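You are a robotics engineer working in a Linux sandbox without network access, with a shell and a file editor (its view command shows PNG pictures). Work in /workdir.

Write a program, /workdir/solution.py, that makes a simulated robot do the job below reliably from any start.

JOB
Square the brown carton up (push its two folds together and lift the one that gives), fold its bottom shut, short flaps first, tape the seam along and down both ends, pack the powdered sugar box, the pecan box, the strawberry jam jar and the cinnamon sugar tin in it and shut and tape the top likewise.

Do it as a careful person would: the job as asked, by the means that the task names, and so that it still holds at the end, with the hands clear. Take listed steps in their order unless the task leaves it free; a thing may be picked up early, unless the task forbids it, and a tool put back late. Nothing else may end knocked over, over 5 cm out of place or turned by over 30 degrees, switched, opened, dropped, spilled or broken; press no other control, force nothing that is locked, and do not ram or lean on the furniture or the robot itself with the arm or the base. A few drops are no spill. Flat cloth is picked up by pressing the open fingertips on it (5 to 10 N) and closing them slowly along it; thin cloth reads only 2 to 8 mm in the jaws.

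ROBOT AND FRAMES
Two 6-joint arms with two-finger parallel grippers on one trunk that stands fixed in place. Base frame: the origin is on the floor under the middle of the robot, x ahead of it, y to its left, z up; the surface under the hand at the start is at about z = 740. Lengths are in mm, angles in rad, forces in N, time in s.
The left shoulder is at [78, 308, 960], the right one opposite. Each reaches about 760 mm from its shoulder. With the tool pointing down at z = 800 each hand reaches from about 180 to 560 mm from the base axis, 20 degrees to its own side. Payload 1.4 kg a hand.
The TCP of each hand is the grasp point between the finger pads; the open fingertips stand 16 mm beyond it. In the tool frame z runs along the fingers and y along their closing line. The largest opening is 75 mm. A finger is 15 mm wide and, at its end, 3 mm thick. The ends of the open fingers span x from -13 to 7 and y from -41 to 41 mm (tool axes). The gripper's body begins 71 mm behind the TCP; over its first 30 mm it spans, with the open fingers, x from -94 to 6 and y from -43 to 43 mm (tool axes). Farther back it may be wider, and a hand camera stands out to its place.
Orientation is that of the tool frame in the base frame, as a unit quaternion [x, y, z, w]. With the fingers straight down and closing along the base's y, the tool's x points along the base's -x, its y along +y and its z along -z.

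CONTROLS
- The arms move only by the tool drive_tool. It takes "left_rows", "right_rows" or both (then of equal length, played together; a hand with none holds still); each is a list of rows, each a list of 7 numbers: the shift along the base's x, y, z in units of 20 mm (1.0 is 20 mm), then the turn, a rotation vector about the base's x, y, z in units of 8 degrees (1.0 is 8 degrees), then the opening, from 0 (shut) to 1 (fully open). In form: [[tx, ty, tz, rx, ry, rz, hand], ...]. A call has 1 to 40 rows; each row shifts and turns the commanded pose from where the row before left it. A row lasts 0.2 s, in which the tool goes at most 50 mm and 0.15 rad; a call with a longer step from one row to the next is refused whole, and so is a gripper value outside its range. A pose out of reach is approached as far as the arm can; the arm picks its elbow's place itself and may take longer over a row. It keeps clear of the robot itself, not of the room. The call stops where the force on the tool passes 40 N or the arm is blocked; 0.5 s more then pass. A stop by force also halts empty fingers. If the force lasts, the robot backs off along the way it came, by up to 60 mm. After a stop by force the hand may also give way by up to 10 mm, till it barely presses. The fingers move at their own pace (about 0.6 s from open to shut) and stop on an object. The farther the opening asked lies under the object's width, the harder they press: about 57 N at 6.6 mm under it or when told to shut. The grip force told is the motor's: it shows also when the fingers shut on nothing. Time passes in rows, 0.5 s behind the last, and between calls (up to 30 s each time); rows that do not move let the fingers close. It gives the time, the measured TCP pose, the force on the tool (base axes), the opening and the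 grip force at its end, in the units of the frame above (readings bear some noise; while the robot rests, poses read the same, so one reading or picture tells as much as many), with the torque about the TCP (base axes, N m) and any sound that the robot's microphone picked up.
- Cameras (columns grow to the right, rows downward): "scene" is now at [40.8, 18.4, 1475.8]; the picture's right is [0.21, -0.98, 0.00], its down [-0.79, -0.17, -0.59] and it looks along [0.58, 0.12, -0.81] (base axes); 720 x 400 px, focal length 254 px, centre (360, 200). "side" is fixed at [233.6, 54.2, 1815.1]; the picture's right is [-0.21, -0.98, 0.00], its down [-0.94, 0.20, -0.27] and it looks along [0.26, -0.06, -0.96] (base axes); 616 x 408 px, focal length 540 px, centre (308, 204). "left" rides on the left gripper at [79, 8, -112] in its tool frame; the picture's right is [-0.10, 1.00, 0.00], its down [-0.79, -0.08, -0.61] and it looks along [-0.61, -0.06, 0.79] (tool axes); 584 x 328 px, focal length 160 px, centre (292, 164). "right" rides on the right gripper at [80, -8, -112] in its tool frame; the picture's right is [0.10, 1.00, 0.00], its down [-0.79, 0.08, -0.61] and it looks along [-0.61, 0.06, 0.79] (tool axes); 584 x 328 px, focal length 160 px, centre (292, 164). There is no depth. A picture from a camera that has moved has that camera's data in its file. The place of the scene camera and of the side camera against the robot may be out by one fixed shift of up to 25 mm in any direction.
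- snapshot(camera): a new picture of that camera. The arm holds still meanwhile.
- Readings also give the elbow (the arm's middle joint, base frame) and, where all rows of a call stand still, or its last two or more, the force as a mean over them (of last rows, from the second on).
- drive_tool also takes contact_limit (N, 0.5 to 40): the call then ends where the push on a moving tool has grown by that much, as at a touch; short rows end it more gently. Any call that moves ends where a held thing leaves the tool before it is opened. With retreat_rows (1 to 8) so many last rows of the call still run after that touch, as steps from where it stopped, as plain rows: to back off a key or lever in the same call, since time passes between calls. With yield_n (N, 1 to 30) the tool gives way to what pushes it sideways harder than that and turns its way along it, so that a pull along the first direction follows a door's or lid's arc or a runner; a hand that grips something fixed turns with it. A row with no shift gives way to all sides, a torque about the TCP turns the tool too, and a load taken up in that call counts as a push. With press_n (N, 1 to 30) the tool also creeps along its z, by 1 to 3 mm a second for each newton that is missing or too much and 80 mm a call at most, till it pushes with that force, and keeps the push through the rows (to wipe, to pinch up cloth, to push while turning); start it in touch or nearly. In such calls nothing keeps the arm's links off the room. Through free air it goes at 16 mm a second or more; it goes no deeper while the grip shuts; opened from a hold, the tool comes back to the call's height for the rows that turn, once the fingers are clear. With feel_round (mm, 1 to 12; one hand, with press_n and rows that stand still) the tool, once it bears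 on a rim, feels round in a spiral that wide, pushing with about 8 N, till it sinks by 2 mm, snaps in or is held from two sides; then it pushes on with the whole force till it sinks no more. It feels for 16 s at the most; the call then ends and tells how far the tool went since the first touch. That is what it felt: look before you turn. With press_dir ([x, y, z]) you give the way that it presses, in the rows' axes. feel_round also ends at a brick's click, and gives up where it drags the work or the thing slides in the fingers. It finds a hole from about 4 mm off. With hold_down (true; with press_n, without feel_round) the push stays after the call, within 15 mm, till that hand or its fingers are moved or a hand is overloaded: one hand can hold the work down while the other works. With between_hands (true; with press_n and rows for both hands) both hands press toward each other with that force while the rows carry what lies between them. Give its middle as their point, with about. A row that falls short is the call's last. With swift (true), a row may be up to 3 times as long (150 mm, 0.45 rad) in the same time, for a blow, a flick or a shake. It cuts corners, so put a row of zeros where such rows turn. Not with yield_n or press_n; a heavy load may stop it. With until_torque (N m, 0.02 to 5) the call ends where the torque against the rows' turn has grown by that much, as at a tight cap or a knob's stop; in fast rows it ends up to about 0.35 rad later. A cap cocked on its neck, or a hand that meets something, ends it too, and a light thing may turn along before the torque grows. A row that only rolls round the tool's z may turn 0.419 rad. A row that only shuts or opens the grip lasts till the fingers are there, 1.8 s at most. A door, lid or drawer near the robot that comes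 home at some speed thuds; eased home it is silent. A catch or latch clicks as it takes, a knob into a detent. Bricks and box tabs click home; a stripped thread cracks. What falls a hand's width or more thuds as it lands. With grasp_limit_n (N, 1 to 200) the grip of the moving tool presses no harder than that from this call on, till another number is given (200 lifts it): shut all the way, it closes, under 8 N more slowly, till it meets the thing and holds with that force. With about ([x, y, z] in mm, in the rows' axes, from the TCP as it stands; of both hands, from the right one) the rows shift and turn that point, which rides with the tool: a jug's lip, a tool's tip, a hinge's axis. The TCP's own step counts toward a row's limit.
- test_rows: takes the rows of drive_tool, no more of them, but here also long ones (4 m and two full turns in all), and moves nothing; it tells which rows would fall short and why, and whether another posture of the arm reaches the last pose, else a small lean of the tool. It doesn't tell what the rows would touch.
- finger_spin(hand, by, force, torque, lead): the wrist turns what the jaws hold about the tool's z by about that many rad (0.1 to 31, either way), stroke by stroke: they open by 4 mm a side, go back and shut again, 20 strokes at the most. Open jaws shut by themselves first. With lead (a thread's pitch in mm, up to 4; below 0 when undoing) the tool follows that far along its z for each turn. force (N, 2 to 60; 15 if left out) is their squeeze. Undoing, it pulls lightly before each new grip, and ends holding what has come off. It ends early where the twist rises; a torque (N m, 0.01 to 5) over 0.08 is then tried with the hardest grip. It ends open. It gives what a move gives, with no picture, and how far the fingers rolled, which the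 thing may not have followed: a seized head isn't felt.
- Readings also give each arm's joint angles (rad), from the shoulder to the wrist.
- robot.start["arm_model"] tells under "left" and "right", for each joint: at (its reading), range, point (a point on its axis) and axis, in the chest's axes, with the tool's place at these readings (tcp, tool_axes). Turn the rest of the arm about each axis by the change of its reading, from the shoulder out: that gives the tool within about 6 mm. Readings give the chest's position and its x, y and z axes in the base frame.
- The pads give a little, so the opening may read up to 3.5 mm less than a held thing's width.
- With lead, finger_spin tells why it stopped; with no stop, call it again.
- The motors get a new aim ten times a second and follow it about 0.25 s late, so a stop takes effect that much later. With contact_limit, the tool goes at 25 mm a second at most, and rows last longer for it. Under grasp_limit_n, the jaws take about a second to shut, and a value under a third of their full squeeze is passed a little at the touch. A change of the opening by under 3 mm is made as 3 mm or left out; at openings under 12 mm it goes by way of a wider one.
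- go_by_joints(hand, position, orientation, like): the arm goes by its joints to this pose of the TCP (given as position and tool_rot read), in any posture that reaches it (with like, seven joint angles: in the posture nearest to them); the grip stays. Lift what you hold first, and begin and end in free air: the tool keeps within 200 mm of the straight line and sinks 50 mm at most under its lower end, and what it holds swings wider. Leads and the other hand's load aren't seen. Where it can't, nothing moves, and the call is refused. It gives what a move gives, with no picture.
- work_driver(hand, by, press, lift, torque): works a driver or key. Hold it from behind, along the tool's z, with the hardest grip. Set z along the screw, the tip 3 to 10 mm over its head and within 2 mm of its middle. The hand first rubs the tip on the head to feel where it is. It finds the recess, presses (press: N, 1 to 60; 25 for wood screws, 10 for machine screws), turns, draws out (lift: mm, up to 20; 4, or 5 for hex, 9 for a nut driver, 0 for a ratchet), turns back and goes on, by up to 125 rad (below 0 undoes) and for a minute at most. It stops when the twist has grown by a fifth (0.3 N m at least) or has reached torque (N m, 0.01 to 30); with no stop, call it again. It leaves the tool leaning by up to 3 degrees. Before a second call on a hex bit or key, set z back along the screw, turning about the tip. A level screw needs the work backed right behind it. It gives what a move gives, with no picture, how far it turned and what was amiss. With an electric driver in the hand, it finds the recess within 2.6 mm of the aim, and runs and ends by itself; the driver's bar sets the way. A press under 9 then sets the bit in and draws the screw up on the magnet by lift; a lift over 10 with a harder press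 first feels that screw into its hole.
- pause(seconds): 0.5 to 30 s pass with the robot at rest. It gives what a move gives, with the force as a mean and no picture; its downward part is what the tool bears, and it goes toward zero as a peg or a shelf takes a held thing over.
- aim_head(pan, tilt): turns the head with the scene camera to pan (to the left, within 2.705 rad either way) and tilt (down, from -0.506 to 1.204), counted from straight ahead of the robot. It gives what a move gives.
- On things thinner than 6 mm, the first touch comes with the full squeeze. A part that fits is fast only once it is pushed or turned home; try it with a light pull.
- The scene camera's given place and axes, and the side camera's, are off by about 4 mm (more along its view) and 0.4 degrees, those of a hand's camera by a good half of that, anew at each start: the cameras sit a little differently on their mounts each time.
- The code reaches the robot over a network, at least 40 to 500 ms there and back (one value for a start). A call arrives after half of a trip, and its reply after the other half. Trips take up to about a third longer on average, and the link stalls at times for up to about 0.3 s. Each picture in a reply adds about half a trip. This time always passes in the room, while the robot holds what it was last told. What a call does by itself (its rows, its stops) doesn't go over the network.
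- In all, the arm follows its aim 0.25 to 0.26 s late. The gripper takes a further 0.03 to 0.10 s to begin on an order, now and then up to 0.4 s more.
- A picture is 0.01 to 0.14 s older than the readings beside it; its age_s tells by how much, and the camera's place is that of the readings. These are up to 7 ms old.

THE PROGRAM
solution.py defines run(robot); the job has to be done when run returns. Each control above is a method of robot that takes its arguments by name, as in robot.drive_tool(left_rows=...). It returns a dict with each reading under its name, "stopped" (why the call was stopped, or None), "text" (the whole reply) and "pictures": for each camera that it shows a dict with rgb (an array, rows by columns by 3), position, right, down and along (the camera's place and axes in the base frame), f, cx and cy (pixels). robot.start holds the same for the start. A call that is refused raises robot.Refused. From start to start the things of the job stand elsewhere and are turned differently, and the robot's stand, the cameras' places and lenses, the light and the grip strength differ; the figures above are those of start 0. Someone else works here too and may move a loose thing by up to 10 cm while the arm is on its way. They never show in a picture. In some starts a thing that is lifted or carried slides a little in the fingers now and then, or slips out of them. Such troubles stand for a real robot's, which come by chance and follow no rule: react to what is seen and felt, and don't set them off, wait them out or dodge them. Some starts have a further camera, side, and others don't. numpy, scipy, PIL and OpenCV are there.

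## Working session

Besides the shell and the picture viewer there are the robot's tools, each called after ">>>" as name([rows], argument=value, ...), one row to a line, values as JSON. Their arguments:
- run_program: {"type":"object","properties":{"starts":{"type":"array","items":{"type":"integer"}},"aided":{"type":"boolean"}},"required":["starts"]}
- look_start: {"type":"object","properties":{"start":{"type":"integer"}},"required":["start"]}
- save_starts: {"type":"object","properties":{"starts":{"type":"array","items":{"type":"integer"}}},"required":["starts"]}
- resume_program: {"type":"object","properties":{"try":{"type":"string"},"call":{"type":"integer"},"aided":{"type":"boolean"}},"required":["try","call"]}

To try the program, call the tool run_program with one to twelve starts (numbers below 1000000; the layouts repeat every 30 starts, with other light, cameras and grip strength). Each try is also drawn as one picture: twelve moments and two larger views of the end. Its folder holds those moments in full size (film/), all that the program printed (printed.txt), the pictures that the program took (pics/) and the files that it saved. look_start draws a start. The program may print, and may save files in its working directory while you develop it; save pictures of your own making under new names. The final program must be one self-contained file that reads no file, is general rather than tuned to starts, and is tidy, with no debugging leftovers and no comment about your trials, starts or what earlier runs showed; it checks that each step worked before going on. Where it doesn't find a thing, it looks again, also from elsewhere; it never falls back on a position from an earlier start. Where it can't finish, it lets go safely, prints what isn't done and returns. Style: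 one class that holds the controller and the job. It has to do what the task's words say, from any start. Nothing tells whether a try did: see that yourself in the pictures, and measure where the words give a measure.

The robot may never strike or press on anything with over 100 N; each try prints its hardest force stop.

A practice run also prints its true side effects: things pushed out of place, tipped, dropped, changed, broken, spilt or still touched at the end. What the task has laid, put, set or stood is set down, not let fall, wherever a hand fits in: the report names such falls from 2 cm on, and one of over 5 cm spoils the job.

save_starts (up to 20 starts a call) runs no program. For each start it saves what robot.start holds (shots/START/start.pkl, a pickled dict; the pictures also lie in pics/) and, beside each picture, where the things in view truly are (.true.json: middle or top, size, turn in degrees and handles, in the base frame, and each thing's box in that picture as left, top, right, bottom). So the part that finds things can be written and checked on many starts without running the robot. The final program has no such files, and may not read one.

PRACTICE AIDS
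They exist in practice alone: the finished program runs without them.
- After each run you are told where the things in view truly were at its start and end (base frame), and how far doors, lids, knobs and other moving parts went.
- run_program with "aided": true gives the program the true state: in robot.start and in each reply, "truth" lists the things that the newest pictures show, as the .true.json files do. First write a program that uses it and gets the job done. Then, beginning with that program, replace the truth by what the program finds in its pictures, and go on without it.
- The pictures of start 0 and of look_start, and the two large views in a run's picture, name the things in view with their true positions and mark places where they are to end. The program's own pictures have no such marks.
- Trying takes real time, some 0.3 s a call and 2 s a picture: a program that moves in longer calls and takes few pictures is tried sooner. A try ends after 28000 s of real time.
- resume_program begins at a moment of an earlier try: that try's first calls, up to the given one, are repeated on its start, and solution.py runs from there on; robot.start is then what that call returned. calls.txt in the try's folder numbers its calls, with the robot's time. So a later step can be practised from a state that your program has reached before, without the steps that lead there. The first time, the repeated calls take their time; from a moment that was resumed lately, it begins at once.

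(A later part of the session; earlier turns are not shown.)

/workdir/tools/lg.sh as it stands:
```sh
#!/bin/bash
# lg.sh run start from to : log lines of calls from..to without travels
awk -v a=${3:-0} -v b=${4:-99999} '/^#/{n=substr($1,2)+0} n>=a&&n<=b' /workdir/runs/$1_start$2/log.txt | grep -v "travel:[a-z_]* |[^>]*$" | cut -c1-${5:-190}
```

```bash
cd /workdir; cat src/f_tape.py
```

```text
    # ------------------------------------------------------------------ taping

    def on_gun(self, up, grip):
        """The right hand round the tape gun's handle, or so far over it."""
        gun, axes = self.gun, rot_z(self.gun.yaw)
        return way(gun.foot + axes @ gun.hold.point + vec(-.08, .08, 1) * up, axes @ gun.hold.rot, grip=grip, force=ZERO)

    def aim_at_gun(self, hold):
        """Sets the hold, turned on the handle as far as the arm needs to reach it; the jaws will turn the gun along."""
        def option(turn):
            self.gun.hold = changed(hold, rot=rot_z(turn) @ hold.rot)
            return self.gun.hold, [self.on_gun(70, OPEN)]

        self.gun.hold = self.choose('right', map(option, (0, -6, -12, -18, -24)), enough=9)[1]

    def take_gun(self, hold, lift):
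        gun = self.gun
        self.aim_at_gun(hold)
        self.travel('right', self.on_gun(70, OPEN))
        self.look_at(gun, 'right', 130)
        self.aim_at_gun(hold)
        self.go(12, right=[self.on_gun(70, OPEN), self.on_gun(40, OPEN)])
        if self.look_at(gun, 'right', 40) > 25:
            raise Trouble('the tape gun has been moved')
        self.go(10, right=[self.on_gun(38, OPEN), self.on_gun(0, OPEN)])
        if gun.home is None:
            gun.home = self.arm['right'].q - self.arm['right'].offset
        self.go(rows=5, right=way(grip=0), squeeze=200)
        if abs(self.width('right') - 22) > 6:
            raise Trouble('the right fingers have missed the tape gun')
        gun.held, gun.hold = 'right', hold
        gun.foot, gun.yaw = self.gun_place(self.aim('right').point, self.aim('right').rot, hold)
        axes = rot_z(gun.yaw)
        self.load('right', [block(gun.foot, axes, *part) for part in GUN_PARTS], (4.5, gun.foot + axes @ vec(20, -5, 25)))
        self.go(12, right=self.on_gun(lift, 0))

    @staticmethod
    def gun_place(point, rot, hold):
        """Where the gun lies (foot, yaw) when the tool has this pose on it."""
        yaw = atan2(*(rot @ hold.rot.T)[1::-1, 0])
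        return vec(*(point - rot_z(yaw) @ hold.point)[:2], TABLE), yaw

    def set_gun(self, place, lift):
        """Carries the gun to a place (foot, yaw) at this height, and sets it down."""
        self.gun.foot, self.gun.yaw = place
        if np.linalg.norm(self.aim('right').point - self.on_gun(lift, 0).point) > 190:
            self.travel('right', self.on_gun(130, 0), 30)
        self.go(12, right=[self.on_gun(lift, 0), self.on_gun(8, 0)])
        self.settle('right')
        self.go(3, right=self.on_gun(-2, 0))
        self.load('right')
        self.gun.held = None
        self.go(rows=3, right=self.on_gun(0, 0))
        self.go(rows=4, right=way(grip=OPEN))
        self.go(15, right=self.on_gun(110, OPEN))

    def move_gun(self, place):
        """Lays the gun elsewhere. For this the hand takes it the other way round, which turns its wrist less."""
        if not self.gun.held:
            self.take_gun(MOVING_HOLD, 30)
        self.set_gun(place, 30)

    def ready_gun(self):
        """Lays the gun clear of the work and turned so that the wrist can take it for taping."""
        x, y = self.gun.foot[:2]
        foot = vec(min(np.clip(x, 470, 530), self.edge + 225), y - np.clip(y + 545, 0, 90), TABLE)
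        rest = foot, atan2(foot[1] + 260, foot[0] - 100) + 62
        self.move_gun(rest)
        self.gun.rest = rest
        self.park('right')
        self.look()

    def fetch_gun(self):
        if not self.gun.held:
            self.take_gun(TAPING_HOLD, 130)

    def return_gun(self):
        if self.gun.held and self.gun.rest:
            self.set_gun(self.gun.rest, 40)

    def put_gun_back(self):
        """Lays the gun where the arm first took it."""
        self.move_gun(self.gun_place(*self.forward('right', self.gun.home + self.arm['right'].offset)[:2], MOVING_HOLD))
        if self.look_at(self.gun, 'right', 100) > 25:
            raise Trouble('the tape gun does not lie in its place')
        self.park(*HANDS)
        self.gun.done = True

    def on_seam(self, x, z, lean, push=0., press=0.):
        """The gun's roller in the seam's plane, z above the shut flaps, the handle leaning to the right."""
        axes, hold = frame(self.along(0, -1, 0), self.along(-sin(lean), 0, -cos(lean))), self.gun.hold
        return way(self.at(x, 0, self.carton.hinge + 6 + z), axes @ hold.rot, (ROLLER - hold.point) @ hold.rot, 0,
                   self.along(push, 0, -press))

    def backstop(self, out=0., push=0.):
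        """The left fingertips on the left end wall, across from the roller."""
        return way(self.at(-104 - out, 0, self.carton.hinge - 22), self.tool(0, 62, 180), TIP, 0,
                   self.along(push, 0, 0))

    def roll(self, pace, *stops, **others):
        """Takes the roller through stops in the seam's plane, and then measures where it has got to."""
        self.go(pace, right=[self.on_seam(*stop) for stop in stops], **others)
        self.look('right')

    def bring_gun(self, *stop, **others):
        """Brings the roller to a stop, with a new grip on the gun if it has turned in the fingers."""
        for last in (False, True):
            self.fetch_gun()
            if np.linalg.norm(self.aim('right').point - self.on_seam(*stop).point) > 45:
                self.travel('right', self.on_seam(*stop), 30)
            if self.check_hold() < 14 or last:
                return self.line_up(right=self.on_seam(*stop), **others)
            self.return_gun()

    def roll_seam(self, end, harder):
        """Presses the roller on the right end of the seam and rolls it along."""
        press = 6.5 + harder
        self.bring_gun(86, 34, 5)
        self.roll(3, (86, 11, 5), (86, 11, 5, 0, press))
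        if self.where('right')[2] < TABLE + self.carton.hinge + 6:
            raise Trouble('the roller has slipped off the carton')
        self.roll(4, (86, 11, 5, -1, press), ((86 + end) / 2, 11, 5, -1, press))
        self.go(4, right=self.on_seam(end, 11, 5, -1, press))
        self.go(8, right=[self.on_seam(end, 11, 5), self.on_seam(end, 45, 5), self.on_seam(125, 60, 5)])

    def roll_end(self, harder):
        """Rolls tape down the right end wall while the left hand backs the carton."""
        push = 6 + harder
        self.bring_gun(145, -14, 10, left=self.backstop(40))
        self.roll(5, (122, -14, 10), left=self.backstop(7))
        self.go(3, right=self.on_seam(115, -14, 10), left=self.backstop())
        self.roll(4, (115, -14, 10, -push / 2), (115, -14, 10, -push),
                  left=[self.backstop(0, push / 2), self.backstop(0, push)])
        self.roll(3, (115, -10, 10, -push), (115, -30, 10, -push, 1))
        self.go(3, right=self.on_seam(115, -46, 10, -push, 1))
        self.go(5, right=[self.on_seam(116, -44, 10), self.on_seam(135, -40, 10)], left=[self.backstop(), self.backstop(15)])
        self.go(12, right=[self.on_seam(135, 30, 7), self.on_seam(100, 40, 5)], left=self.backstop(60))

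    def inspect_tape(self):
        """Whether there is tape on the left end, the seam's left and right part, and the right end."""
        options = ((None, [way(self.at(x, 55, self.carton.hinge + z), self.tool(heading, tilt, heading + 180), grip=OPEN)])
                   for z, x, heading, tilt in product((-15, 15), (200, 185), (120, 100, 80), (22, 30, 38)))
        self.park('left')
        self.travel('right', self.choose('right', options, self.room(), 0, 25)[2][0])
        self.look('right')
        seam = self.tape_shows('scene', np.linspace(-93, 93, 12))
        return (self.tape_shows('scene', end=-1).all(), seam[:6].all(), seam[6:].all(),
                self.tape_shows('right', end=1).all())

    def tape_further(self):
        """Tapes what is bare on the right; when all is taped there, first turns the carton half round."""
        end = seam = False
        if not self.gun.held or self.astray(30, 9):
            self.return_gun()
            self.centre_shut()
            left_end, left, seam, end = self.inspect_tape()
            if left_end and left and seam and end:
                self.sealed, self.folded = self.sealed + 1, []
                return
            if seam and end:
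                self.bring_to_spot(1)
                self.centre_shut()
                end, seam = left_end, left
        harder = max(0, self.attempt - 1) % 3 * 1.5
        if not end:
            self.roll_end(harder)
        if not seam:
            self.roll_seam(-15, harder)
        self.return_gun()
```

```bash
cd /workdir; cat src/c_things.py; cat dev/aid.py
```

```text
    # ------------------------------------------------------------------ seeing the carton

    @staticmethod
    def carton_values(carton):
        return vec(*carton.foot[:2], carton.yaw, carton.shear, 0, 0, 0, *carton.flaps.values(), *carton.under.values())

    @staticmethod
    def carton_from(carton, values):
        return changed(carton, foot=vec(*values[:2], TABLE), yaw=values[2], shear=values[3], tilt=values[4:7],
                       flaps=dict(zip(SIDES, values[7:11])))

    @staticmethod
    def carton_plates(carton, values):
        """The carton's faces for (x, y, yaw, shear, rise, two tilts, four flaps, the four at the other end)."""
        axes, shear = rot_z(values[2]), values[3]
        if carton.hinge:
            middle = vec(*values[:2], TABLE + carton.hinge - 51.5)
        else:
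            middle, axes = vec(*values[:2], TABLE) + axes @ vec(70 * cos(shear), 0, CARD + 70 * sin(shear)), axes @ rot_x(90)
        plates = tube_plates(middle, axes, shear, dict(zip(SIDES, values[7:11])), dict(zip(SIDES, values[11:])))
        return shifted(plates, middle, vec(0, 0, *values[4:7], 0))

    @staticmethod
    def carton_spread(carton, shift, loose):
        """How far each of the carton's values may be off; a loose carton may hang askew in a hand."""
        flat = not carton.hinge and carton.shear < 8
        flaps = [.5 if flat or carton.taped else 4 if carton.hinge else 2] * 4
        under = [.5 if flat or carton.under['near'] > 45 else 2.5] * 4
        return vec(shift, shift, shift / 2.5, 1 if flat else 3, *vec(1, .4, .4) * (6 if loose else 1), *flaps, *under)

    def track(self, view, carton, shift, loose=False):
        """Fits the carton to one picture; tells the fit, with the carton that it gives."""
        fit = self.fit(view, lambda values: self.carton_plates(carton, values), self.carton_values(carton),
                       np.diag(self.carton_spread(carton, shift, loose) ** 2), 'card')
        fit.carton = self.carton_from(carton, fit.values)
        return fit

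    def swing_flaps(self, view, carton, names):
        """The carton with each of these flaps at the angle where it best matches the picture."""
        def worth(option):
            marks = self.contours(view, self.carton_plates(option, self.carton_values(option)))
            return (self.match(view, 'card', 1, marks.pixels, marks.layer) - .25).sum()

        for name in names:
            now = carton.flaps[name]
            options = [changed(carton, flaps={**carton.flaps, name: angle})
                       for angle in (now, *range(-6, 125 if name in HANDS else 95, 6))]
            carton = max(options, key=lambda option: worth(option) - min(1.5, abs(option.flaps[name] - now) / 10))
        return carton

    def find_carton(self, view, shapes, middle, reach):
        """The best fit of any of these shapes, turned any way, within reach of a place."""
        rough = []
        for shape in shapes:
            rest = self.carton_values(shape)[3:]
            stand_out = self.scan(view, lambda v: self.carton_plates(shape, vec(*v, *rest)), 'card', middle, reach, 180)
            grid = product(*(at + vec(-80, 0, 80) for at in middle[:2]), (-135, -90, -45, 0))
            for (x, y, yaw), shift in [(place.values, 8) for place in stand_out] + [(place, 40) for place in grid]:
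                rough.append(self.track(view, changed(shape, foot=vec(x, y, TABLE), yaw=yaw), shift))
        rough.sort(key=lambda fit: (.4 - fit.share) * fit.points)
        return max((self.track(view, fit.carton, 8) for fit in rough[:4]), key=lambda fit: fit.score)

    def other_shapes(self):
        """How else the carton may lie or stand at this point of the job."""
        def shape(hinge, flaps, under):
            return changed(self.carton, hinge=hinge, shear=88, flaps=flaps, under=under, taped=flaps is SHUT)

        if any(thing.done for thing in self.things):
            return []
        if not self.sealed:
            return [shape(0, STRAIGHT, STRAIGHT), shape(HINGE_INVERTED, STRAIGHT, STRAIGHT)]
        return [shape(0, STRAIGHT, SHUT), shape(HINGE_UPRIGHT, STRAIGHT, SHUT), shape(HINGE_INVERTED, SHUT, STRAIGHT)]

    def look(self, *hands, flaps=(), shears=(), anyhow=False, loose=False):
        """Measures the carton, and these hands against it.

        It may have other angles at these flaps, have one of these shears, or lie anyhow.
        """
        def best(*fits):
            return max(fits, key=lambda fit: fit.score)

        cameras = ['scene', *(hand for hand in hands if hand != self.gun.held)]
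        views, old = [self.picture(camera) for camera in cameras], self.carton
        fit = best(*(self.track(views[0], changed(old, shear=shear), shift, loose)
                     for shear, shift in product((old.shear, *shears), (8, 30))))
        if flaps:
            fit = self.track(views[0], self.swing_flaps(views[0], fit.carton, flaps), 8, loose)
        if anyhow and fit.share < .6:
            fit = best(changed(fit, score=fit.score + 3),
                       self.find_carton(views[0], [fit.carton, *self.other_shapes()], old.foot, 140))
        if fit.share < .42 and fit.points > 40:
            raise Trouble('the carton does not show as it should')
        carton = fit.carton
        values, _ = self.measure(views, lambda values: self.carton_plates(carton, values),
                                 self.carton_values(carton), self.carton_spread(carton, 4, loose), 'card')
        self.carton, self.views = self.carton_from(carton, values), dict(zip(cameras, views))
        if self.gun.held in hands:
            self.sight_roller(views[0])

    def look_at_flaps(self, **how):
        """Looks at the standing carton with no hand on it: long flaps that stay down are held by tape."""
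        self.look(flaps=[name for side, name in zip((-1, 1, 0, 0), SIDES) if side not in self.folded], **how)
        flaps = self.carton.flaps
        taped = min(flaps['near'], flaps['far']) > 72
        self.carton = changed(self.carton, taped=taped, flaps=dict(SHUT) if taped else flaps)

    def carried(self, w, old):
        """A waypoint that was meant for the carton as it was thought to stand before."""
        turn = rot_z(self.carton.yaw - old.yaw)
        return changed(w, point=self.carton.foot + turn @ (w.point - old.foot), rot=turn @ w.rot)

    def line_up(self, **ways):
        """Takes hands to waypoints close to the carton, and puts them right by what the cameras show."""
        for hand, w in ways.items():
            if np.linalg.norm(self.aim(hand).point - w.point) > 45:
                self.travel(hand, w)
        for _ in range(3):
            old = self.carton
            self.go(10, **ways)
            self.settle(*ways)
            self.look(*ways)
            if np.linalg.norm(self.carton.foot - old.foot) > 30 or abs(self.carton.yaw - old.yaw) > 12:
                raise Trouble('the carton is not where it was')
            ways = {hand: self.carried(w, old) for hand, w in ways.items()}
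            miss = max(np.linalg.norm(self.aim(hand).point - w.point) for hand, w in ways.items())
            if miss < 9:
                break
        if miss > 3:
            self.go(10, **ways)

    def tape_shows(self, camera, xs=(), end=0):
        """Whether tape shows on the seam at these places along it, and at three down an end wall."""
        view, top = self.views[camera], self.carton.hinge + 6
        points = np.array([self.at(x, 0, top) for x in xs]
                          + [self.at(104 * end, 0, top - down) for down in (11, 26, 42) if end])
        red = view.light @ np.float32(TINTS['red'])
        on, beside = ([self.read(red, self.project(view, points + self.along(0, y, 0))) for y in ys]
                      for ys in ((-15, -9, 9, 15), (-48, -40, 40, 48)))
        return (np.median(on, 0) - np.median(beside, 0) > .04) & self.shows(view, points)

    # ------------------------------------------------------------------ seeing the other things

    def thing_plates(self, thing, foot, yaw):
        """What shows of a thing in its tint."""
        if thing is self.gun:
            return placed(GUN_RED, foot, rot_z(yaw))
        if thing.disc:
            return disc_plates(foot + UP * thing.size[2], LEVEL, thing.disc)
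        return box_plates(*self.thing_block(changed(thing, foot=foot, yaw=yaw)))

    def find(self, view, thing, middle, reach):
        """Looks for a thing within reach of a place in one picture, and notes where it is if it shows."""
        def build(values):
            return self.thing_plates(thing, vec(*values[:2], middle[2] + sum(values[3:])), values[2])

        best = Record(score=0)
        for place in self.scan(view, build, thing.tint, middle, reach, thing.period):
            fit = self.fit(view, build, vec(*place.values, 0), np.diag(np.square((5, 5, 4, 2.5))), thing.tint)
            fit.score = place.score * fit.share * (fit.points > 10)
            best = max(best, fit, key=lambda option: option.score)
        self.seen = best
        if best.score > .2:
            thing.foot = vec(*best.values[:2], middle[2])
            thing.yaw += wrap(best.values[2] - thing.yaw, thing.period) if thing.period else 0
        return best.score > .2

    def look_at(self, thing, hand, reach):
        """Finds a thing with a hand's camera; tells how far it is from where it was thought to be."""
        foot, yaw = thing.foot, thing.yaw
        self.settle(hand)
        if not self.find(self.picture(hand), thing, foot, reach):
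            raise Trouble(f'the {thing.name} is not where it was')
        return np.linalg.norm(thing.foot - foot) + abs(thing.yaw - yaw)

    def gun_in_hand(self, hold):
        """The gun's origin and axes, for a pose of the right tool in the gun's own frame."""
        point, rot = self.pose('right')
        return point - rot @ hold.rot.T @ hold.point, rot @ hold.rot.T

    def check_hold(self):
        """Measures how the gun lies in the fingers; tells by how many degrees it has turned in them."""
        def slid(move):
            return way(TAPING_HOLD.point + move[:3], turned(move[3:]) @ TAPING_HOLD.rot)

        hold = self.gun.hold
        start = vec(*(hold.point - TAPING_HOLD.point), *turn_of(hold.rot @ TAPING_HOLD.rot.T)) * (1, 0, 0, 0, 1, 0)
        fit = self.fit(self.picture('right', cargo=False), lambda move: placed(GUN_RED, *self.gun_in_hand(slid(move))),
                       start, np.diag(np.square((6, 2, 3, 1.5, 4, 1.5))), 'red')
        if fit.share > .5:
            self.gun.hold = slid(fit.values)
        return np.linalg.norm(turn_of(self.gun.hold.rot @ TAPING_HOLD.rot.T))

    def sight_roller(self, view):
        """Puts the right hand's place right by where the scene camera shows the gun, across its line of sight."""
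        origin, axes = self.gun_in_hand(self.gun.hold)
        middle, roller = origin + axes @ vec(30, 0, 29), origin + axes @ ROLLER
        fit = self.fit(view, lambda move: shifted(placed(GUN_RED, origin, axes), middle, move),
                       np.zeros(6), np.diag(np.square((5, 5, 5, 2, 2, 2))), 'red')
        if fit.share > .5:
            miss = middle + fit.values[:3] + turned(fit.values[3:]) @ (roller - middle) - roller
            sight = unit(roller - view.place)
            self.arm['right'].bias = self.arm['right'].bias + miss - sight * (miss @ sight)

    def find_edge(self, view):
        """The table's near edge: the last place, going out, that is much darker than its top."""
        points = np.array([[(x, y, TABLE) for y in range(-500, 301, 20)] for x in range(120, 460, 4)])
        red = np.quantile(self.read(view.light[..., 0], self.project(view, points)), .65, axis=1)
        return points[np.flatnonzero(red < red[-12:].mean() - .3).max(initial=0), 0, 0] + 4

    def find_things(self, view, reach=150):
        """Finds the tray and the things still to be packed, and tells which of these show."""
        tray = self.tray
        self.find(view, tray, *((vec(480, 130, TABLE), 280) if tray.foot is None else (tray.foot, reach)))
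        return [thing for thing in self.things if tray.foot is not None and not thing.done and not thing.held
                and self.find(view, thing, tray.foot + UP * 4 if thing.foot is None else thing.foot, reach)]

    def face_work(self, pan=-.25, tilt=.95):
        if np.abs(vec(*self.reply['head pan, tilt']) - (pan, tilt)).max() > .03:
            self.call('aim_head', pan=pan, tilt=tilt)

    def glances(self):
        """Pictures of the table with the head turned the usual way, then other ways."""
        for turn in ((), (.25, 1.1), (-.6, .8)):
            self.face_work(*turn)
            yield self.picture('scene')

    def survey(self):
        """Finds the table's edge, the flat carton, the tray with the things, and the tape gun."""
        flat = Record(foot=ZERO, yaw=-90, shear=2, hinge=0, flaps=STRAIGHT, under=STRAIGHT, taped=False)
        for hand in HANDS:
            self.step(hand, UP * max(0, 970 - self.where(hand)[2]))
        self.go(40, by_joints=True, left=self.aside('left'), right=way(vec(400, -540, 960), tool(-20, 15, 160)))
        for view in self.glances():
            self.edge = self.edge or self.find_edge(view)
            fit = self.find_carton(view, [flat], vec(470, -230, TABLE), 240)
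            self.carton = fit.carton if fit.share > .5 else self.carton
            self.find_things(view)
            if not self.find(view, self.gun, vec(490, -540, TABLE), 220):
                self.find(self.picture('right'), self.gun, vec(490, -540, TABLE), 200)
            missing = [thing.name for thing in (self.tray, *self.things, self.gun) if thing.foot is None]
            if self.carton and not missing:
                self.face_work()
                return self.choose_spot()
        raise Trouble('nothing shows of the ' + ', '.join(missing or ['carton']))


# ======================= practice harness (never part of the final program)
import pickle, glob, sys, time, os, json
np.set_printoptions(precision=0, suppress=True, linewidth=200)
CFG = dict(stop=None, pics=True, vision=False)
NAMES = {'powdered sugar box': 'sugar', 'pecan box': 'pecan', 'strawberry jam jar': 'jar', 'cinnamon sugar tin': 'tin'}
def true_carton(T, th0=2.):
    """R, O (front wall centre), theta, flap angles by true name"""
    th = th0
    for k, f in (('left wall', lambda v: v), ('right wall', lambda v: v), ('back wall', lambda v: 180 - v)):
        if k in T: th = f(T[k]['now']); break
    u = vec(cos(th), 0, sin(th)); n = vec(-sin(th), 0, cos(th))
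    W = {'front': vec(0, 0, 0), 'left': vec(-100, 0, 1.9) + 70 * u + 1.9 * n, 'right': vec(100, 0, 1.9) + 70 * u - 1.9 * n, 'back': vec(0, 0, 3.8) + 140 * u}
    M = []; Q = []
    if 'carton' in T and T['carton']['size'][2] < 10: M.append(vec(0, 0, 0)); Q.append(T['carton']['centre'])
    for w, c in W.items():
        if w + ' wall' in T: M.append(c); Q.append(T[w + ' wall']['centre'])
        for e, s in (('bottom', -1), ('top', 1)):
            t = T.get(f'{w} {e} flap')
            if t: M.append(c + vec(0, s * (55.6 if w in ('front', 'back') else 51.8), 0)); Q.append(t['pivot'])
    if len(M) < 3: return None
    M = np.array(M); Q = np.array(Q, float)
    if np.linalg.svd(M - M.mean(0))[1][1] < 20: return None
    R = Rotation.align_vectors(Q - Q.mean(0), M - M.mean(0))[0].as_matrix(); O = Q.mean(0) - R @ M.mean(0)
    return dict(R=R, O=O, th=th, c=O + R @ (vec(0, 0, 1.9) + 70 * u), W={w: O + R @ c for w, c in W.items()}, fl={k[:-5]: t['now'] for k, t in T.items() if 'flap' in k})
def as_record(t, old=None):
    R, th = t['R'], t['th']
    if abs(R[2, 1]) > .7:
        X = R[:, 0] * np.sign(R[:, 0] @ rot_z(old.yaw if old is not None else -80)[:, 0]); yaw = atan2(X[1], X[0]); C = rot_z(yaw); end = 'top' if R[2, 1] > 0 else 'bottom'
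        loc = {w: C.T @ (p - t['c']) for w, p in t['W'].items()}
        who = dict(left=min(loc, key=lambda w: loc[w][0]), right=max(loc, key=lambda w: loc[w][0]), near=min(loc, key=lambda w: loc[w][1]), far=max(loc, key=lambda w: loc[w][1]))
        d = loc[who['far']] - loc[who['near']]
        fl = {k: t['fl'].get(f'{w} {end}', old.flaps[k] if old is not None and old.hinge else 0) for k, w in who.items()}
        return Record(foot=vec(*t['c'][:2], TABLE), yaw=yaw, shear=atan2(d[1], d[0]), hinge=HINGE_INVERTED if t['c'][2] > 835 else HINGE_UPRIGHT, flaps=fl)
    X = R[:, 0] * np.sign(-R[1, 0]); low = min(('front', 'back'), key=lambda w: t['W'][w][2])
    return Record(foot=vec(*t['W'][low][:2], TABLE), yaw=atan2(X[1], X[0]), shear=th, hinge=0, flaps={})
class Dev(Packer):
    def __init__(s, robot):
        super().__init__(robot); s.n = 0; s.th = 2.; s.t0 = time.time(); s.current = ''; s.tried = {}; s.c0 = time.process_time()
        if robot.start['t'] > 0:
            for f in sorted(glob.glob('/workdir/runs/*/marks.json'), reverse=True):
                hit = [m for m in json.load(open(f)) if -.01 < robot.start['t'] - m[0] < 31 and np.abs(vec(*m[1], *m[2]) - vec(*robot.start['left_position'], *robot.start['right_position'])).max() < 3]
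                if hit: s.__dict__.update(pickle.load(open(f[:-10] + f'state{hit[-1][3]}.pkl', 'rb'))); break
            else: raise SystemExit(f'no state {robot.start["t"]} {robot.start["left_position"]} {robot.start["right_position"]}')
        s.logf = open('log.txt', 'w'); s.marks = []; s.shots = []; s.truths = robot.start.get('truth') or []; s.out = []
        if CFG.get('fresh', True): s.tried = {}
    def log(s, *a): print(*a, file=s.logf, flush=True)
    def truth(s): return {t['name'].replace('brown carton ', '').replace('brown ', ''): t for t in s.truths}
    def state(s):
        t = true_carton(s.truth(), s.th)
        if not t: return ''
        s.th = t['th']; r = as_record(t); R = t['R']; tilt = max(min(abs(R[2, i]), np.sqrt(max(0, 1 - R[2, i] ** 2))) for i in range(3))
        fl = ' '.join(f"{k[0]}{k.split()[1][0].upper()}={v:.0f}" for k, v in sorted(t['fl'].items(), key=lambda x: x[0].split()[::-1]) if abs(v) > 2.5 and not (abs(v - 90) < 1.5 and (s.sealed and 'bottom' in k or s.carton and s.carton.taped)))
        return f"| c {t['c'][0]:.0f},{t['c'][1]:.0f},{t['c'][2] - 740:.0f} yaw {r.yaw:.0f} th {r.shear:.0f} " + (f"up {np.round(R[2] * 100).astype(int).tolist()} ".replace(' ', '') + ' ' if tilt > .03 else '') + fl
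    def felt(s, h):
        a = s.arm[h]; q = s.joints(h); qc = s.solve(h, *a.command)[0] + a.offset; f, sag = s.lag(h, q, np.radians(a.push) * STIFFNESS)
        tau = STIFFNESS * np.radians(qc - q - a.trim - a.slack * f - sag)
        if a.weight: tau = tau - s.torques(h, q, UP * a.weight[0], a.weight[1])
        J = np.array([s.torques(h, q, e, a.at) for e in LEVEL]); W = 1 / (STIFFNESS * np.radians(f))
        return np.linalg.lstsq((J * W).T, tau * W, rcond=None)[0]
    def true_roller(s):
        g = s.truth().get('red tape gun'); t = true_carton(s.truth(), s.th)
        if not (g and s.gun.held and t): return ''
        G = s.gun_in_hand(s.gun.hold)[1]; u = unit(vec(*g['handles'][0]) - g['centre']); u0 = unit(vec(-94, -17, 0))
        G = Rotation.align_vectors([u, G[:, 2]], [u0, UP], [10, 1])[0].as_matrix(); c = as_record(t, s.carton)
        return 'R' + I(rot_z(c.yaw).T @ (g['centre'] + G @ (ROLLER - vec(0, 0, 29)) - c.foot) - UP * (c.hinge + 6)) + ' '
    def rel(s, h): return I(rot_z(s.carton.yaw).T @ (s.where(h) - s.carton.foot) - UP * (s.carton.hinge + 6) * (s.gun.held == h)) if s.carton else I(s.where(h))
    def call(s, control, **kw):
        r = super().call(control, **kw); s.n += 1
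        if r.get('truth') is not None: s.truths = r['truth']
        f = sys._getframe(1)
        while f.f_code.co_name in ('play', 'go', 'step', 'call', 'picture', 'between', 'roll', 'look', '<listcomp>'): f = f.f_back
        who = f.f_code.co_name + (':' + f.f_back.f_code.co_name if f.f_code.co_name in ('travel', 'settle', 'park', 'line_up', 'let_go') else f':{f.f_lineno - f.f_code.co_firstlineno}')
        if control == 'snapshot':
            s.shots.append(dict(n=s.n, cam=kw['camera'], who=who, step=s.current, truth=s.truth(), pic={k: v for k, v in r['pictures'][kw['camera']].items() if k != 'rgb'}, head=s.reply.get('head pan, tilt'),
                                state=pickle.dumps({k: getattr(s, k) for k in ('arm', 'carton', 'gun', 'things', 'tray', 'scene_error', 'doubt', 'sealed', 'edge', 'spot')}), reply={k: v for k, v in s.reply.items() if k not in ('pictures', 'truth', 'text', 'arm_model')}))
        if control == 'drive_tool':
            C = rot_z(s.carton.yaw) if s.carton else LEVEL; o = ''
            for h in HANDS:
                if h + '_rows' in kw and not who.startswith('travel') or r['stopped']: o += f"{h[0]}{s.rel(h)} e{I(C.T @ (s.where(h) - s.aim(h).point))} F{I(C.T @ s.felt(h))} w{s.width(h):.0f} "
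            if o: o += s.true_roller()
            for k, v in NAMES.items():
                t = s.truth().get(k)
                if t and k == getattr(s, 'packing', '') and 'pack' in s.current: o += f"{v}{I(C.T @ (vec(*t['centre']) - s.carton.foot))} h{t['foot_top_z'][0] - 740:.0f},{t['foot_top_z'][1] - t['foot_top_z'][0]:.0f} "
            extra = [l[:170] for l in r['text'].split('\n') if not l.startswith(('t:', 'left_', 'right_', 'chest', 'head', 'left joints', 'right joints', 'stop'))] + ([r['stopped'][:110]] if r['stopped'] else [])
            if not who.startswith(('settle', 'line_up', 'travel')) or extra or who.startswith('travel') and CFG.get('travels'): s.log(f"#{s.n} {who} {o}{s.state()}", *[' >>' + e for e in extra if e])
        return r
    def measure(s, *a, **k):
        v, s.fits = super().measure(*a, **k); return v, s.fits
    def look(s, *hands, **k):
        before = {h: s.where(h) for h in hands}; out = super().look(*hands, **k); s.nl = 0; c = s.carton; t = true_carton(s.truth(), s.th); C = rot_z(c.yaw)
        o = f'  #{s.n} look ' + ' '.join(f'{n[0]}{100 * f.share:.0f}' for n, f in s.fits.items()) + ' ' + ''.join(f'{h[0]}{s.rel(h)}d{I(C.T @ (s.where(h) - before[h]))} ' for h in hands) + s.true_roller()
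        if t:
            r = as_record(t, c); o += f'err{I([*(C.T @ (c.foot - r.foot))[:2], wrap(c.yaw - r.yaw, 180), c.shear - r.shear])} ' + ('WRONG SHAPE ' if r.hinge != c.hinge else '')
            if c.hinge and r.hinge: o += ' '.join(f'{n[0]}={c.flaps[n]:.0f}/{r.flaps[n]:.0f}' for n in SIDES if abs(c.flaps[n] - r.flaps[n]) > 7 or n in k.get('flaps', ()))
        else: o += f'c{I([*c.foot[:2], c.yaw, c.shear, c.hinge])} {I(c.flaps.values())}'
        s.log(o); return out
    def find(s, view, thing, middle, reach):
        ok = super().find(view, thing, middle, reach); t = s.truth().get(thing.name.replace('tape', 'red tape'))
        if view.name != 'scene' or not ok or t and np.linalg.norm(thing.foot[:2] - t['centre'][:2]) > 25:
            s.log(f'  #{s.n} find {view.name[0]} {thing.name[:5]} {s.seen.score:.2f}', I([*(thing.foot[:2] - t['centre'][:2]), wrap(thing.yaw - t['yaw'], thing.period or .01), s.seen.values[3]]) if ok and t else '')
        return ok
    def check_hold(s):
        a = super().check_hold(); s.log(f'  #{s.n} hold', I(s.gun.hold.point - TAPING_HOLD.point), I(turn_of(s.gun.hold.rot @ TAPING_HOLD.rot.T))); return a
    def tape_shows(s, *a, **k):
        t = super().tape_shows(*a, **k); s.log('   tape', a[0], k, ''.join('.#'[int(x)] for x in t)); return t
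    def mark(s):
        st = {k: v for k, v in s.__dict__.items() if k not in ('robot', 'reply', 'logf', 'marks', 'shots', 'truths', 'shapes', 't0', 'c0', 'out', 'views', 'fits', 'seen')}
        pickle.dump(st, open(f'state{s.n}.pkl', 'wb')); r = s.reply
        s.marks.append([r['t'], list(r['left_position']), list(r['right_position']), s.n]); json.dump(s.marks, open('marks.json', 'w'))
    def choose(s, hand, options, *a, **k):
        b = super().choose(hand, options, *a, **k); f = sys._getframe(1)
        if not any(k in g.f_code.co_name for g in (f, f.f_back) for k in ('rate_', 'better_', 'relay_', 'choose_thing')) and b[0] < 9: s.log(f'   {f.f_code.co_name} {b[0]:.0f} {b[1]}')
        return b
    def choose_thing(s, things):
        b = super().choose_thing(things); s.packing = b[0].name; s.log('   chosen', b[0].name, I(b[0].foot), b[1], b[3] and I(b[3].foot), 'of', len(things)); return b
    def back_off(s):
        s.log('!! TROUBLE', sys.exc_info()[1]); s.troubles = getattr(s, 'troubles', 0) + 1; s.out[-1] += '!'; super().back_off()
    def take_step(s, name, step):
        if CFG['stop'] and CFG['stop'] in name or getattr(s, 'troubles', 0) > CFG.get('bad', 7): raise StopIteration
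        s.current = name; s.log(f'== {name} {s.attempt} (call {s.n})'); w = name.split(); s.out.append(f"{w[0][:2]}{w[2][:2] if len(w) > 2 else ''}@{s.n}")
        super().take_step(name, step); s.mark()
    def work(s):
        s.troubles = 0
        try: super().work()
        except StopIteration: pass
        finally: pickle.dump(s.shots, open('shots.pkl', 'wb')); print(*s.out, f'end@{s.n} real {time.time() - s.t0:.0f}s cpu {time.process_time() - s.c0:.0f}', s.state())
def I(v): return '(' + ','.join(str(int(round(x))) for x in v) + ')'
def run(robot): Dev(robot).work()
```

```bash
cd /workdir; for s in 32 38 44 47; do echo "--- $s"; grep -n "tape \|==" runs/093_start$s/log.txt | cut -c1-200 | tail -42; done
```

```text
--- 32
188:== tape the bottom 3 (call 276)
190:   tape scene {} ....########
191:   tape scene {'end': -1} ...
192:   tape right {'end': 1} ###
205:  #311 find r tape  0.78 (11,3,1,1)
207:  #316 find r tape  0.63 (12,4,1,3)
237:== tape the bottom 4 (call 364)
245:   tape scene {} ###########.
246:   tape scene {'end': -1} ###
247:   tape right {'end': 1} ###
248:  #388 find r tape  0.77 (12,2,1,2)
250:  #393 find r tape  0.63 (12,2,1,3)
267:== tape the bottom 5 (call 419)
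269:   tape scene {} ###########.
270:   tape scene {'end': -1} ###
271:   tape right {'end': 1} ###
272:  #427 find r tape  0.75 (14,4,2,3)
274:  #432 find r tape  0.65 (13,5,2,3)
291:== tape the bottom 6 (call 457)
293:   tape scene {} ###########.
294:   tape scene {'end': -1} ###
295:   tape right {'end': 1} ###
296:  #464 find r tape  0.78 (13,3,1,2)
298:  #468 find r tape  0.65 (14,5,1,3)
316:== tape the bottom 7 (call 494)
318:   tape scene {} ###########.
319:   tape scene {'end': -1} ###
320:   tape right {'end': 1} ###
321:  #502 find r tape  0.75 (14,4,2,2)
323:  #507 find r tape  0.63 (13,5,2,2)
340:== tape the bottom 8 (call 531)
342:   tape scene {} ###########.
343:   tape scene {'end': -1} ###
344:   tape right {'end': 1} ###
345:  #539 find r tape  0.75 (13,4,1,1)
347:  #544 find r tape  0.63 (12,3,1,3)
364:== tape the bottom 9 (call 568)
366:   tape scene {} ###########.
367:   tape scene {'end': -1} ###
368:   tape right {'end': 1} ###
369:  #576 find r tape  0.79 (14,4,1,2)
371:  #581 find r tape  0.74 (13,2,1,2)
--- 38
221:== tape the bottom 3 (call 386)
223:   tape scene {} ....#######.
224:   tape scene {'end': -1} ...
225:   tape right {'end': 1} ###
226:  #394 find r tape  0.75 (17,2,1,2)
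228:  #399 find r tape  0.62 (17,2,1,3)
245:== tape the bottom 4 (call 423)
247:   tape scene {} ....#######.
248:   tape scene {'end': -1} ...
249:   tape right {'end': 1} ###
250:  #431 find r tape  0.70 (16,1,2,2)
252:  #436 find r tape  0.73 (16,-1,2,3)
270:== tape the bottom 5 (call 466)
272:   tape scene {} ....#######.
273:   tape scene {'end': -1} ...
274:   tape right {'end': 1} ###
275:  #472 find r tape  0.77 (15,0,1,2)
277:  #477 find r tape  0.65 (17,2,1,2)
295:== tape the bottom 6 (call 503)
297:   tape scene {} ....#######.
298:   tape scene {'end': -1} ...
299:   tape right {'end': 1} ###
300:  #511 find r tape  0.79 (17,1,2,2)
302:  #516 find r tape  0.60 (17,0,2,3)
319:== tape the bottom 7 (call 541)
321:   tape scene {} ....#######.
322:   tape scene {'end': -1} ...
323:   tape right {'end': 1} ###
324:  #547 find r tape  0.77 (14,-1,1,2)
326:  #552 find r tape  0.74 (15,-2,1,2)
333:== tape the bottom 8 (call 558)
335:   tape scene {} ....#######.
336:   tape scene {'end': -1} ...
337:   tape right {'end': 1} ###
338:  #566 find r tape  0.64 (13,-1,0,1)
340:  #568 find r tape  0.63 (16,1,1,2)
358:== tape the bottom 9 (call 596)
360:   tape scene {} ....#######.
361:   tape scene {'end': -1} ...
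362:   tape right {'end': 1} ###
363:  #603 find r tape  0.76 (15,1,2,1)
365:  #608 find r tape  0.70 (18,1,2,3)
--- 44
206:== tape the bottom 3 (call 350)
208:   tape scene {} ....#######.
209:   tape scene {'end': -1} ...
210:   tape right {'end': 1} ###
211:  #358 find r tape  0.77 (-1,-9,0,0)
213:  #363 find r tape  0.64 (0,-5,0,-1)
230:== tape the bottom 4 (call 385)
232:   tape scene {} ....#######.
233:   tape scene {'end': -1} ...
234:   tape right {'end': 1} ###
235:  #391 find r tape  0.79 (-1,-7,-1,-1)
237:  #394 find r tape  0.67 (-1,-7,0,-1)
254:== tape the bottom 5 (call 420)
256:   tape scene {} ....#######.
257:   tape scene {'end': -1} ...
258:   tape right {'end': 1} ###
259:  #428 find r tape  0.73 (-1,-8,-1,-1)
261:  #433 find r tape  0.67 (-1,-8,-1,-1)
278:== tape the bottom 6 (call 455)
280:   tape scene {} ....#######.
281:   tape scene {'end': -1} ...
282:   tape right {'end': 1} ###
283:  #463 find r tape  0.76 (1,-6,0,-1)
285:  #466 find r tape  0.66 (1,-6,0,-1)
302:== tape the bottom 7 (call 487)
304:   tape scene {} ....#######.
305:   tape scene {'end': -1} ...
306:   tape right {'end': 1} ###
307:  #492 find r tape  0.78 (-2,-9,-1,-2)
309:  #496 find r tape  0.64 (-1,-8,-1,0)
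326:== tape the bottom 8 (call 521)
328:   tape scene {} ....#######.
329:   tape scene {'end': -1} ...
330:   tape right {'end': 1} ###
331:  #529 find r tape  0.78 (1,-7,0,-1)
333:  #532 find r tape  0.67 (0,-7,0,-2)
350:== tape the bottom 9 (call 557)
352:   tape scene {} ....#######.
353:   tape scene {'end': -1} ...
354:   tape right {'end': 1} ###
355:  #564 find r tape  0.74 (0,-9,-1,-1)
357:  #566 find r tape  0.65 (-1,-8,-1,-2)
--- 47
253:== tape the bottom 4 (call 414)
255:   tape scene {} ###########.
256:   tape scene {'end': -1} ###
257:   tape right {'end': 1} ###
258:  #420 find r tape  0.77 (2,-7,0,2)
263:  #424 find r tape  0.64 (1,-4,1,0)
280:== tape the bottom 5 (call 450)
282:   tape scene {} ###########.
283:   tape scene {'end': -1} ###
284:   tape right {'end': 1} ###
285:  #457 find r tape  0.76 (1,-6,1,1)
290:  #462 find r tape  0.60 (0,-9,1,2)
307:== tape the bottom 6 (call 486)
309:   tape scene {} ###########.
310:   tape scene {'end': -1} ###
311:   tape right {'end': 1} ###
312:  #493 find r tape  0.76 (1,-7,0,1)
317:  #495 find r tape  0.65 (-1,-9,-1,1)
334:== tape the bottom 7 (call 521)
336:   tape scene {} ###########.
337:   tape scene {'end': -1} ###
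338:   tape right {'end': 1} ###
339:  #527 find r tape  0.75 (1,-7,0,0)
341:  #532 find r tape  0.61 (0,-7,0,0)
348:== tape the bottom 8 (call 538)
350:   tape scene {} ###########.
351:   tape scene {'end': -1} ###
352:   tape right {'end': 1} ###
353:  #544 find r tape  0.67 (0,-7,0,1)
355:  #549 find r tape  0.62 (1,-6,0,1)
372:== tape the bottom 9 (call 574)
374:   tape scene {} ############
375:   tape scene {'end': -1} ###
376:   tape right {'end': 1} ###
377:== turn the carton over 0 (call 577)
390:== pack the things 0 (call 597)
403:== pack the things 1 (call 618)
420:== pack the things 2 (call 641)
434:== pack the things 3 (call 662)
451:== pack the things 4 (call 692)
464:== pack the things 5 (call 712)
481:== pack the things 6 (call 735)
```

```bash
cd /workdir; tools/lg.sh 093 32 419 457 170; tools/lg.sh 093 44 385 420 170; cat tools/pn.py
```

```text
#419 set_gun:12 r(329,-259,133) e(2,-1,-4) F(0,0,0) w75 | c 430,-229,126 yaw -57 th 88 
== tape the bottom 5 (call 419)
  #422 look s59 r79 r(205,57,160)d(1,1,-3) err(2,6,0,-1) 
   tape scene {} ###########.
   tape scene {'end': -1} ###
   tape right {'end': 1} ###
  #427 find r tape  0.75 (14,4,2,3)
#428 take_gun:6 r(334,-253,64) e(-3,1,-5) F(0,0,0) w75 | c 429,-229,126 yaw -57 th 88 
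  #432 find r tape  0.65 (13,5,2,3)
#433 take_gun:9 r(343,-255,27) e(3,-2,-2) F(0,1,-1) w75 | c 429,-229,126 yaw -57 th 88 
#434 take_gun:12 r(344,-254,27) e(4,-1,-2) F(0,0,0) w22 | c 429,-229,126 yaw -57 th 88 
#435 take_gun:19 r(331,-256,-26) e(6,0,0) F(0,0,-1) w22 R(419,-87,-24) | c 430,-229,126 yaw -57 th 88 
  #437 hold (-1,-2,-1) (0,1,-2)
  #441 look s58 r(88,3,37)d(2,2,2) R(79,-1,44) err(2,6,0,-1) 
#443 roll_seam:4 r(86,-5,1) e(0,-4,-10) F(0,0,-7) w22 R(77,-7,9) | c 430,-229,126 yaw -57 th 88   >>heard: rip
  #444 look s57 r(87,-4,2)d(1,1,1) R(77,-7,9) err(1,6,0,-1) 
#445 roll_seam:7 r(28,-8,2) e(-8,-8,-9) F(-1,2,-10) w22 R(17,-13,10) | c 430,-229,126 yaw -57 th 88   >>heard: rip, rip
  #446 look s55 r(26,-10,2)d(-1,-1,-1) R(17,-13,10) err(2,6,0,-1) 
#447 roll_seam:8 r(-24,-10,2) e(-9,-10,-9) F(-1,2,-10) w22 R(-33,-11,10) | c 430,-229,126 yaw -57 th 88   >>heard: rip, rip
#448 roll_seam:9 r(127,0,59) e(2,0,-1) F(0,1,-2) w22 R(117,-2,65) | c 430,-229,126 yaw -57 th 88   >>heard: snap
#450 set_gun:5 r(344,-257,-149) e(5,-1,0) F(0,1,-2) w22 R(436,-90,-149) | c 429,-229,126 yaw -57 th 88 
#454 set_gun:7 r(344,-254,-155) e(4,1,3) F(0,0,-1) w22 R(434,-86,-154) | c 429,-229,126 yaw -57 th 88 
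#455 set_gun:10 r(343,-254,29) e(3,1,2) F(0,0,-1) w22 | c 429,-229,126 yaw -57 th 88 
#456 set_gun:11 r(339,-256,27) e(-1,0,-1) F(1,0,0) w75 | c 429,-229,126 yaw -57 th 88 
#457 set_gun:12 r(330,-257,134) e(2,1,-4) F(0,-1,1) w75 | c 430,-229,126 yaw -57 th 88 
== tape the bottom 6 (call 457)
  #460 look s59 r78 r(203,55,160)d(1,1,-2) err(2,6,0,-1) 
   tape scene {} ###########.
   tape scene {'end': -1} ###
   tape right {'end': 1} ###
  #464 find r tape  0.78 (13,3,1,2)
#385 set_gun:12 r(275,-209,141) e(-2,-2,2) F(1,0,0) w75 | c 435,-222,126 yaw -59 th 90 
== tape the bottom 4 (call 385)
  #388 look s56 r73 r(201,57,163)d(3,2,-3) err(6,-2,0,0) 
   tape scene {} ....#######.
   tape scene {'end': -1} ...
   tape right {'end': 1} ###
  #391 find r tape  0.79 (-1,-7,-1,-1)
#392 take_gun:6 r(283,-205,68) e(-4,-1,-1) F(1,0,0) w75 | c 435,-222,126 yaw -59 th 90 
  #394 find r tape  0.67 (-1,-7,0,-1)
#395 take_gun:9 r(289,-205,30) e(-2,-2,1) F(1,1,-1) w75 | c 435,-222,126 yaw -59 th 90 
#396 take_gun:12 r(291,-205,30) e(0,-2,1) F(0,1,-1) w22 | c 435,-222,126 yaw -59 th 90 
#397 take_gun:19 r(277,-208,-20) e(1,-1,5) F(1,1,-2) w22 R(331,-17,-23) | c 435,-222,126 yaw -59 th 90 
  #399 hold (0,-1,0) (1,-3,-1)
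  #404 look s57 r(84,-8,36)d(3,-7,0) R(77,-7,40) err(7,-1,0,0) 
#406 roll_seam:4 r(84,-6,4) e(-2,-6,-7) F(0,-1,-3) w22 R(78,-4,9) | c 435,-223,126 yaw -59 th 90   >>heard: rip
  #407 look s55 r(84,-5,4)d(-1,1,0) R(78,-4,9) err(6,-1,0,0) 
#408 roll_seam:7 r(19,-8,6) e(-16,-8,-5) F(0,-1,-4) w22 R(12,-9,9) | c 435,-222,126 yaw -59 th 90   >>heard: rip, rip
  #409 look s54 r(17,-8,4)d(-2,0,-1) R(12,-9,9) err(7,-1,0,0) 
#410 roll_seam:8 r(-28,-8,5) e(-13,-8,-6) F(0,-1,-4) w22 R(-32,-7,10) | c 435,-222,126 yaw -59 th 90   >>heard: rip, rip
#411 roll_seam:9 r(122,2,62) e(-3,2,2) F(0,-1,0) w22 R(118,4,67) | c 435,-222,126 yaw -59 th 90   >>heard: snap
#413 set_gun:5 r(286,-202,-145) e(-3,1,2) F(0,0,0) w22 R(348,-14,-140) | c 435,-222,126 yaw -59 th 90 
#417 set_gun:7 r(289,-202,-153) e(0,0,4) F(0,0,0) w22 R(352,-14,-147) | c 435,-222,126 yaw -59 th 90 
#418 set_gun:10 r(289,-204,31) e(-1,-1,1) F(0,0,1) w22 | c 435,-222,126 yaw -59 th 90 
#419 set_gun:11 r(284,-204,28) e(-5,-1,-2) F(0,-1,2) w75 | c 435,-222,126 yaw -59 th 90 
#420 set_gun:12 r(276,-206,142) e(-1,-1,3) F(0,0,1) w75 | c 435,-222,126 yaw -59 th 90 
== tape the bottom 5 (call 420)
  #423 look s56 r74 r(198,59,162)d(3,2,-2) err(6,-2,0,0) 
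   tape scene {} ....#######.
   tape scene {'end': -1} ...
   tape right {'end': 1} ###
  #428 find r tape  0.73 (-1,-8,-1,-1)
#!/usr/bin/env python3
"""pn.py cols scale x0,y0,x1,y1|- run_start#n ... : sheet of the pictures taken at these call numbers"""
import sys,pickle,glob,cv2,numpy as np
def files(run):
    d='/workdir/runs/'+run.replace('_','_start',1)
    S=pickle.load(open(d+'/shots.pkl','rb')); F=sorted((f for f in glob.glob(d+'/pics/*.png') if not f.split('/')[-1].startswith('000')),key=lambda f:int(f.split('/')[-1].split('_')[0]))
    return S,F[-len(S):]
if __name__=='__main__':
    cols,sc=int(sys.argv[1]),float(sys.argv[2]); ims=[]
    for a in sys.argv[4:]:
        if '#' in a: run,a=a.split('#'); S,F=files(run)
        cam=a.lstrip('0123456789'); n=int(a[:len(a)-len(cam)])
        k=min((k for k in range(len(S)) if S[k]['cam'].startswith(cam)),key=lambda k:abs(S[k]['n']-n)); im=cv2.imread(F[k])
        if sys.argv[3]!='-' and S[k]['cam']=='scene': x0,y0,x1,y1=map(int,sys.argv[3].split(',')); im=cv2.resize(im[y0:y1,x0:x1],None,fx=sc,fy=sc,interpolation=cv2.INTER_CUBIC)
        else: f=sc if sys.argv[3]=='-' else .8; im=cv2.resize(im,None,fx=f,fy=f,interpolation=cv2.INTER_AREA)
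        cv2.putText(im,f"{run}#{S[k]['n']}",(3,14),0,.5,(0,255,255),2); ims.append(im)
    h=max(i.shape[0] for i in ims); w=max(i.shape[1] for i in ims); o=np.zeros((h*-(-len(ims)//cols),w*cols,3),np.uint8)
    for k,i in enumerate(ims): o[k//cols*h:k//cols*h+i.shape[0],k%cols*w:k%cols*w+i.shape[1]]=i
    cv2.imwrite('/workdir/view/a.png',o)
```

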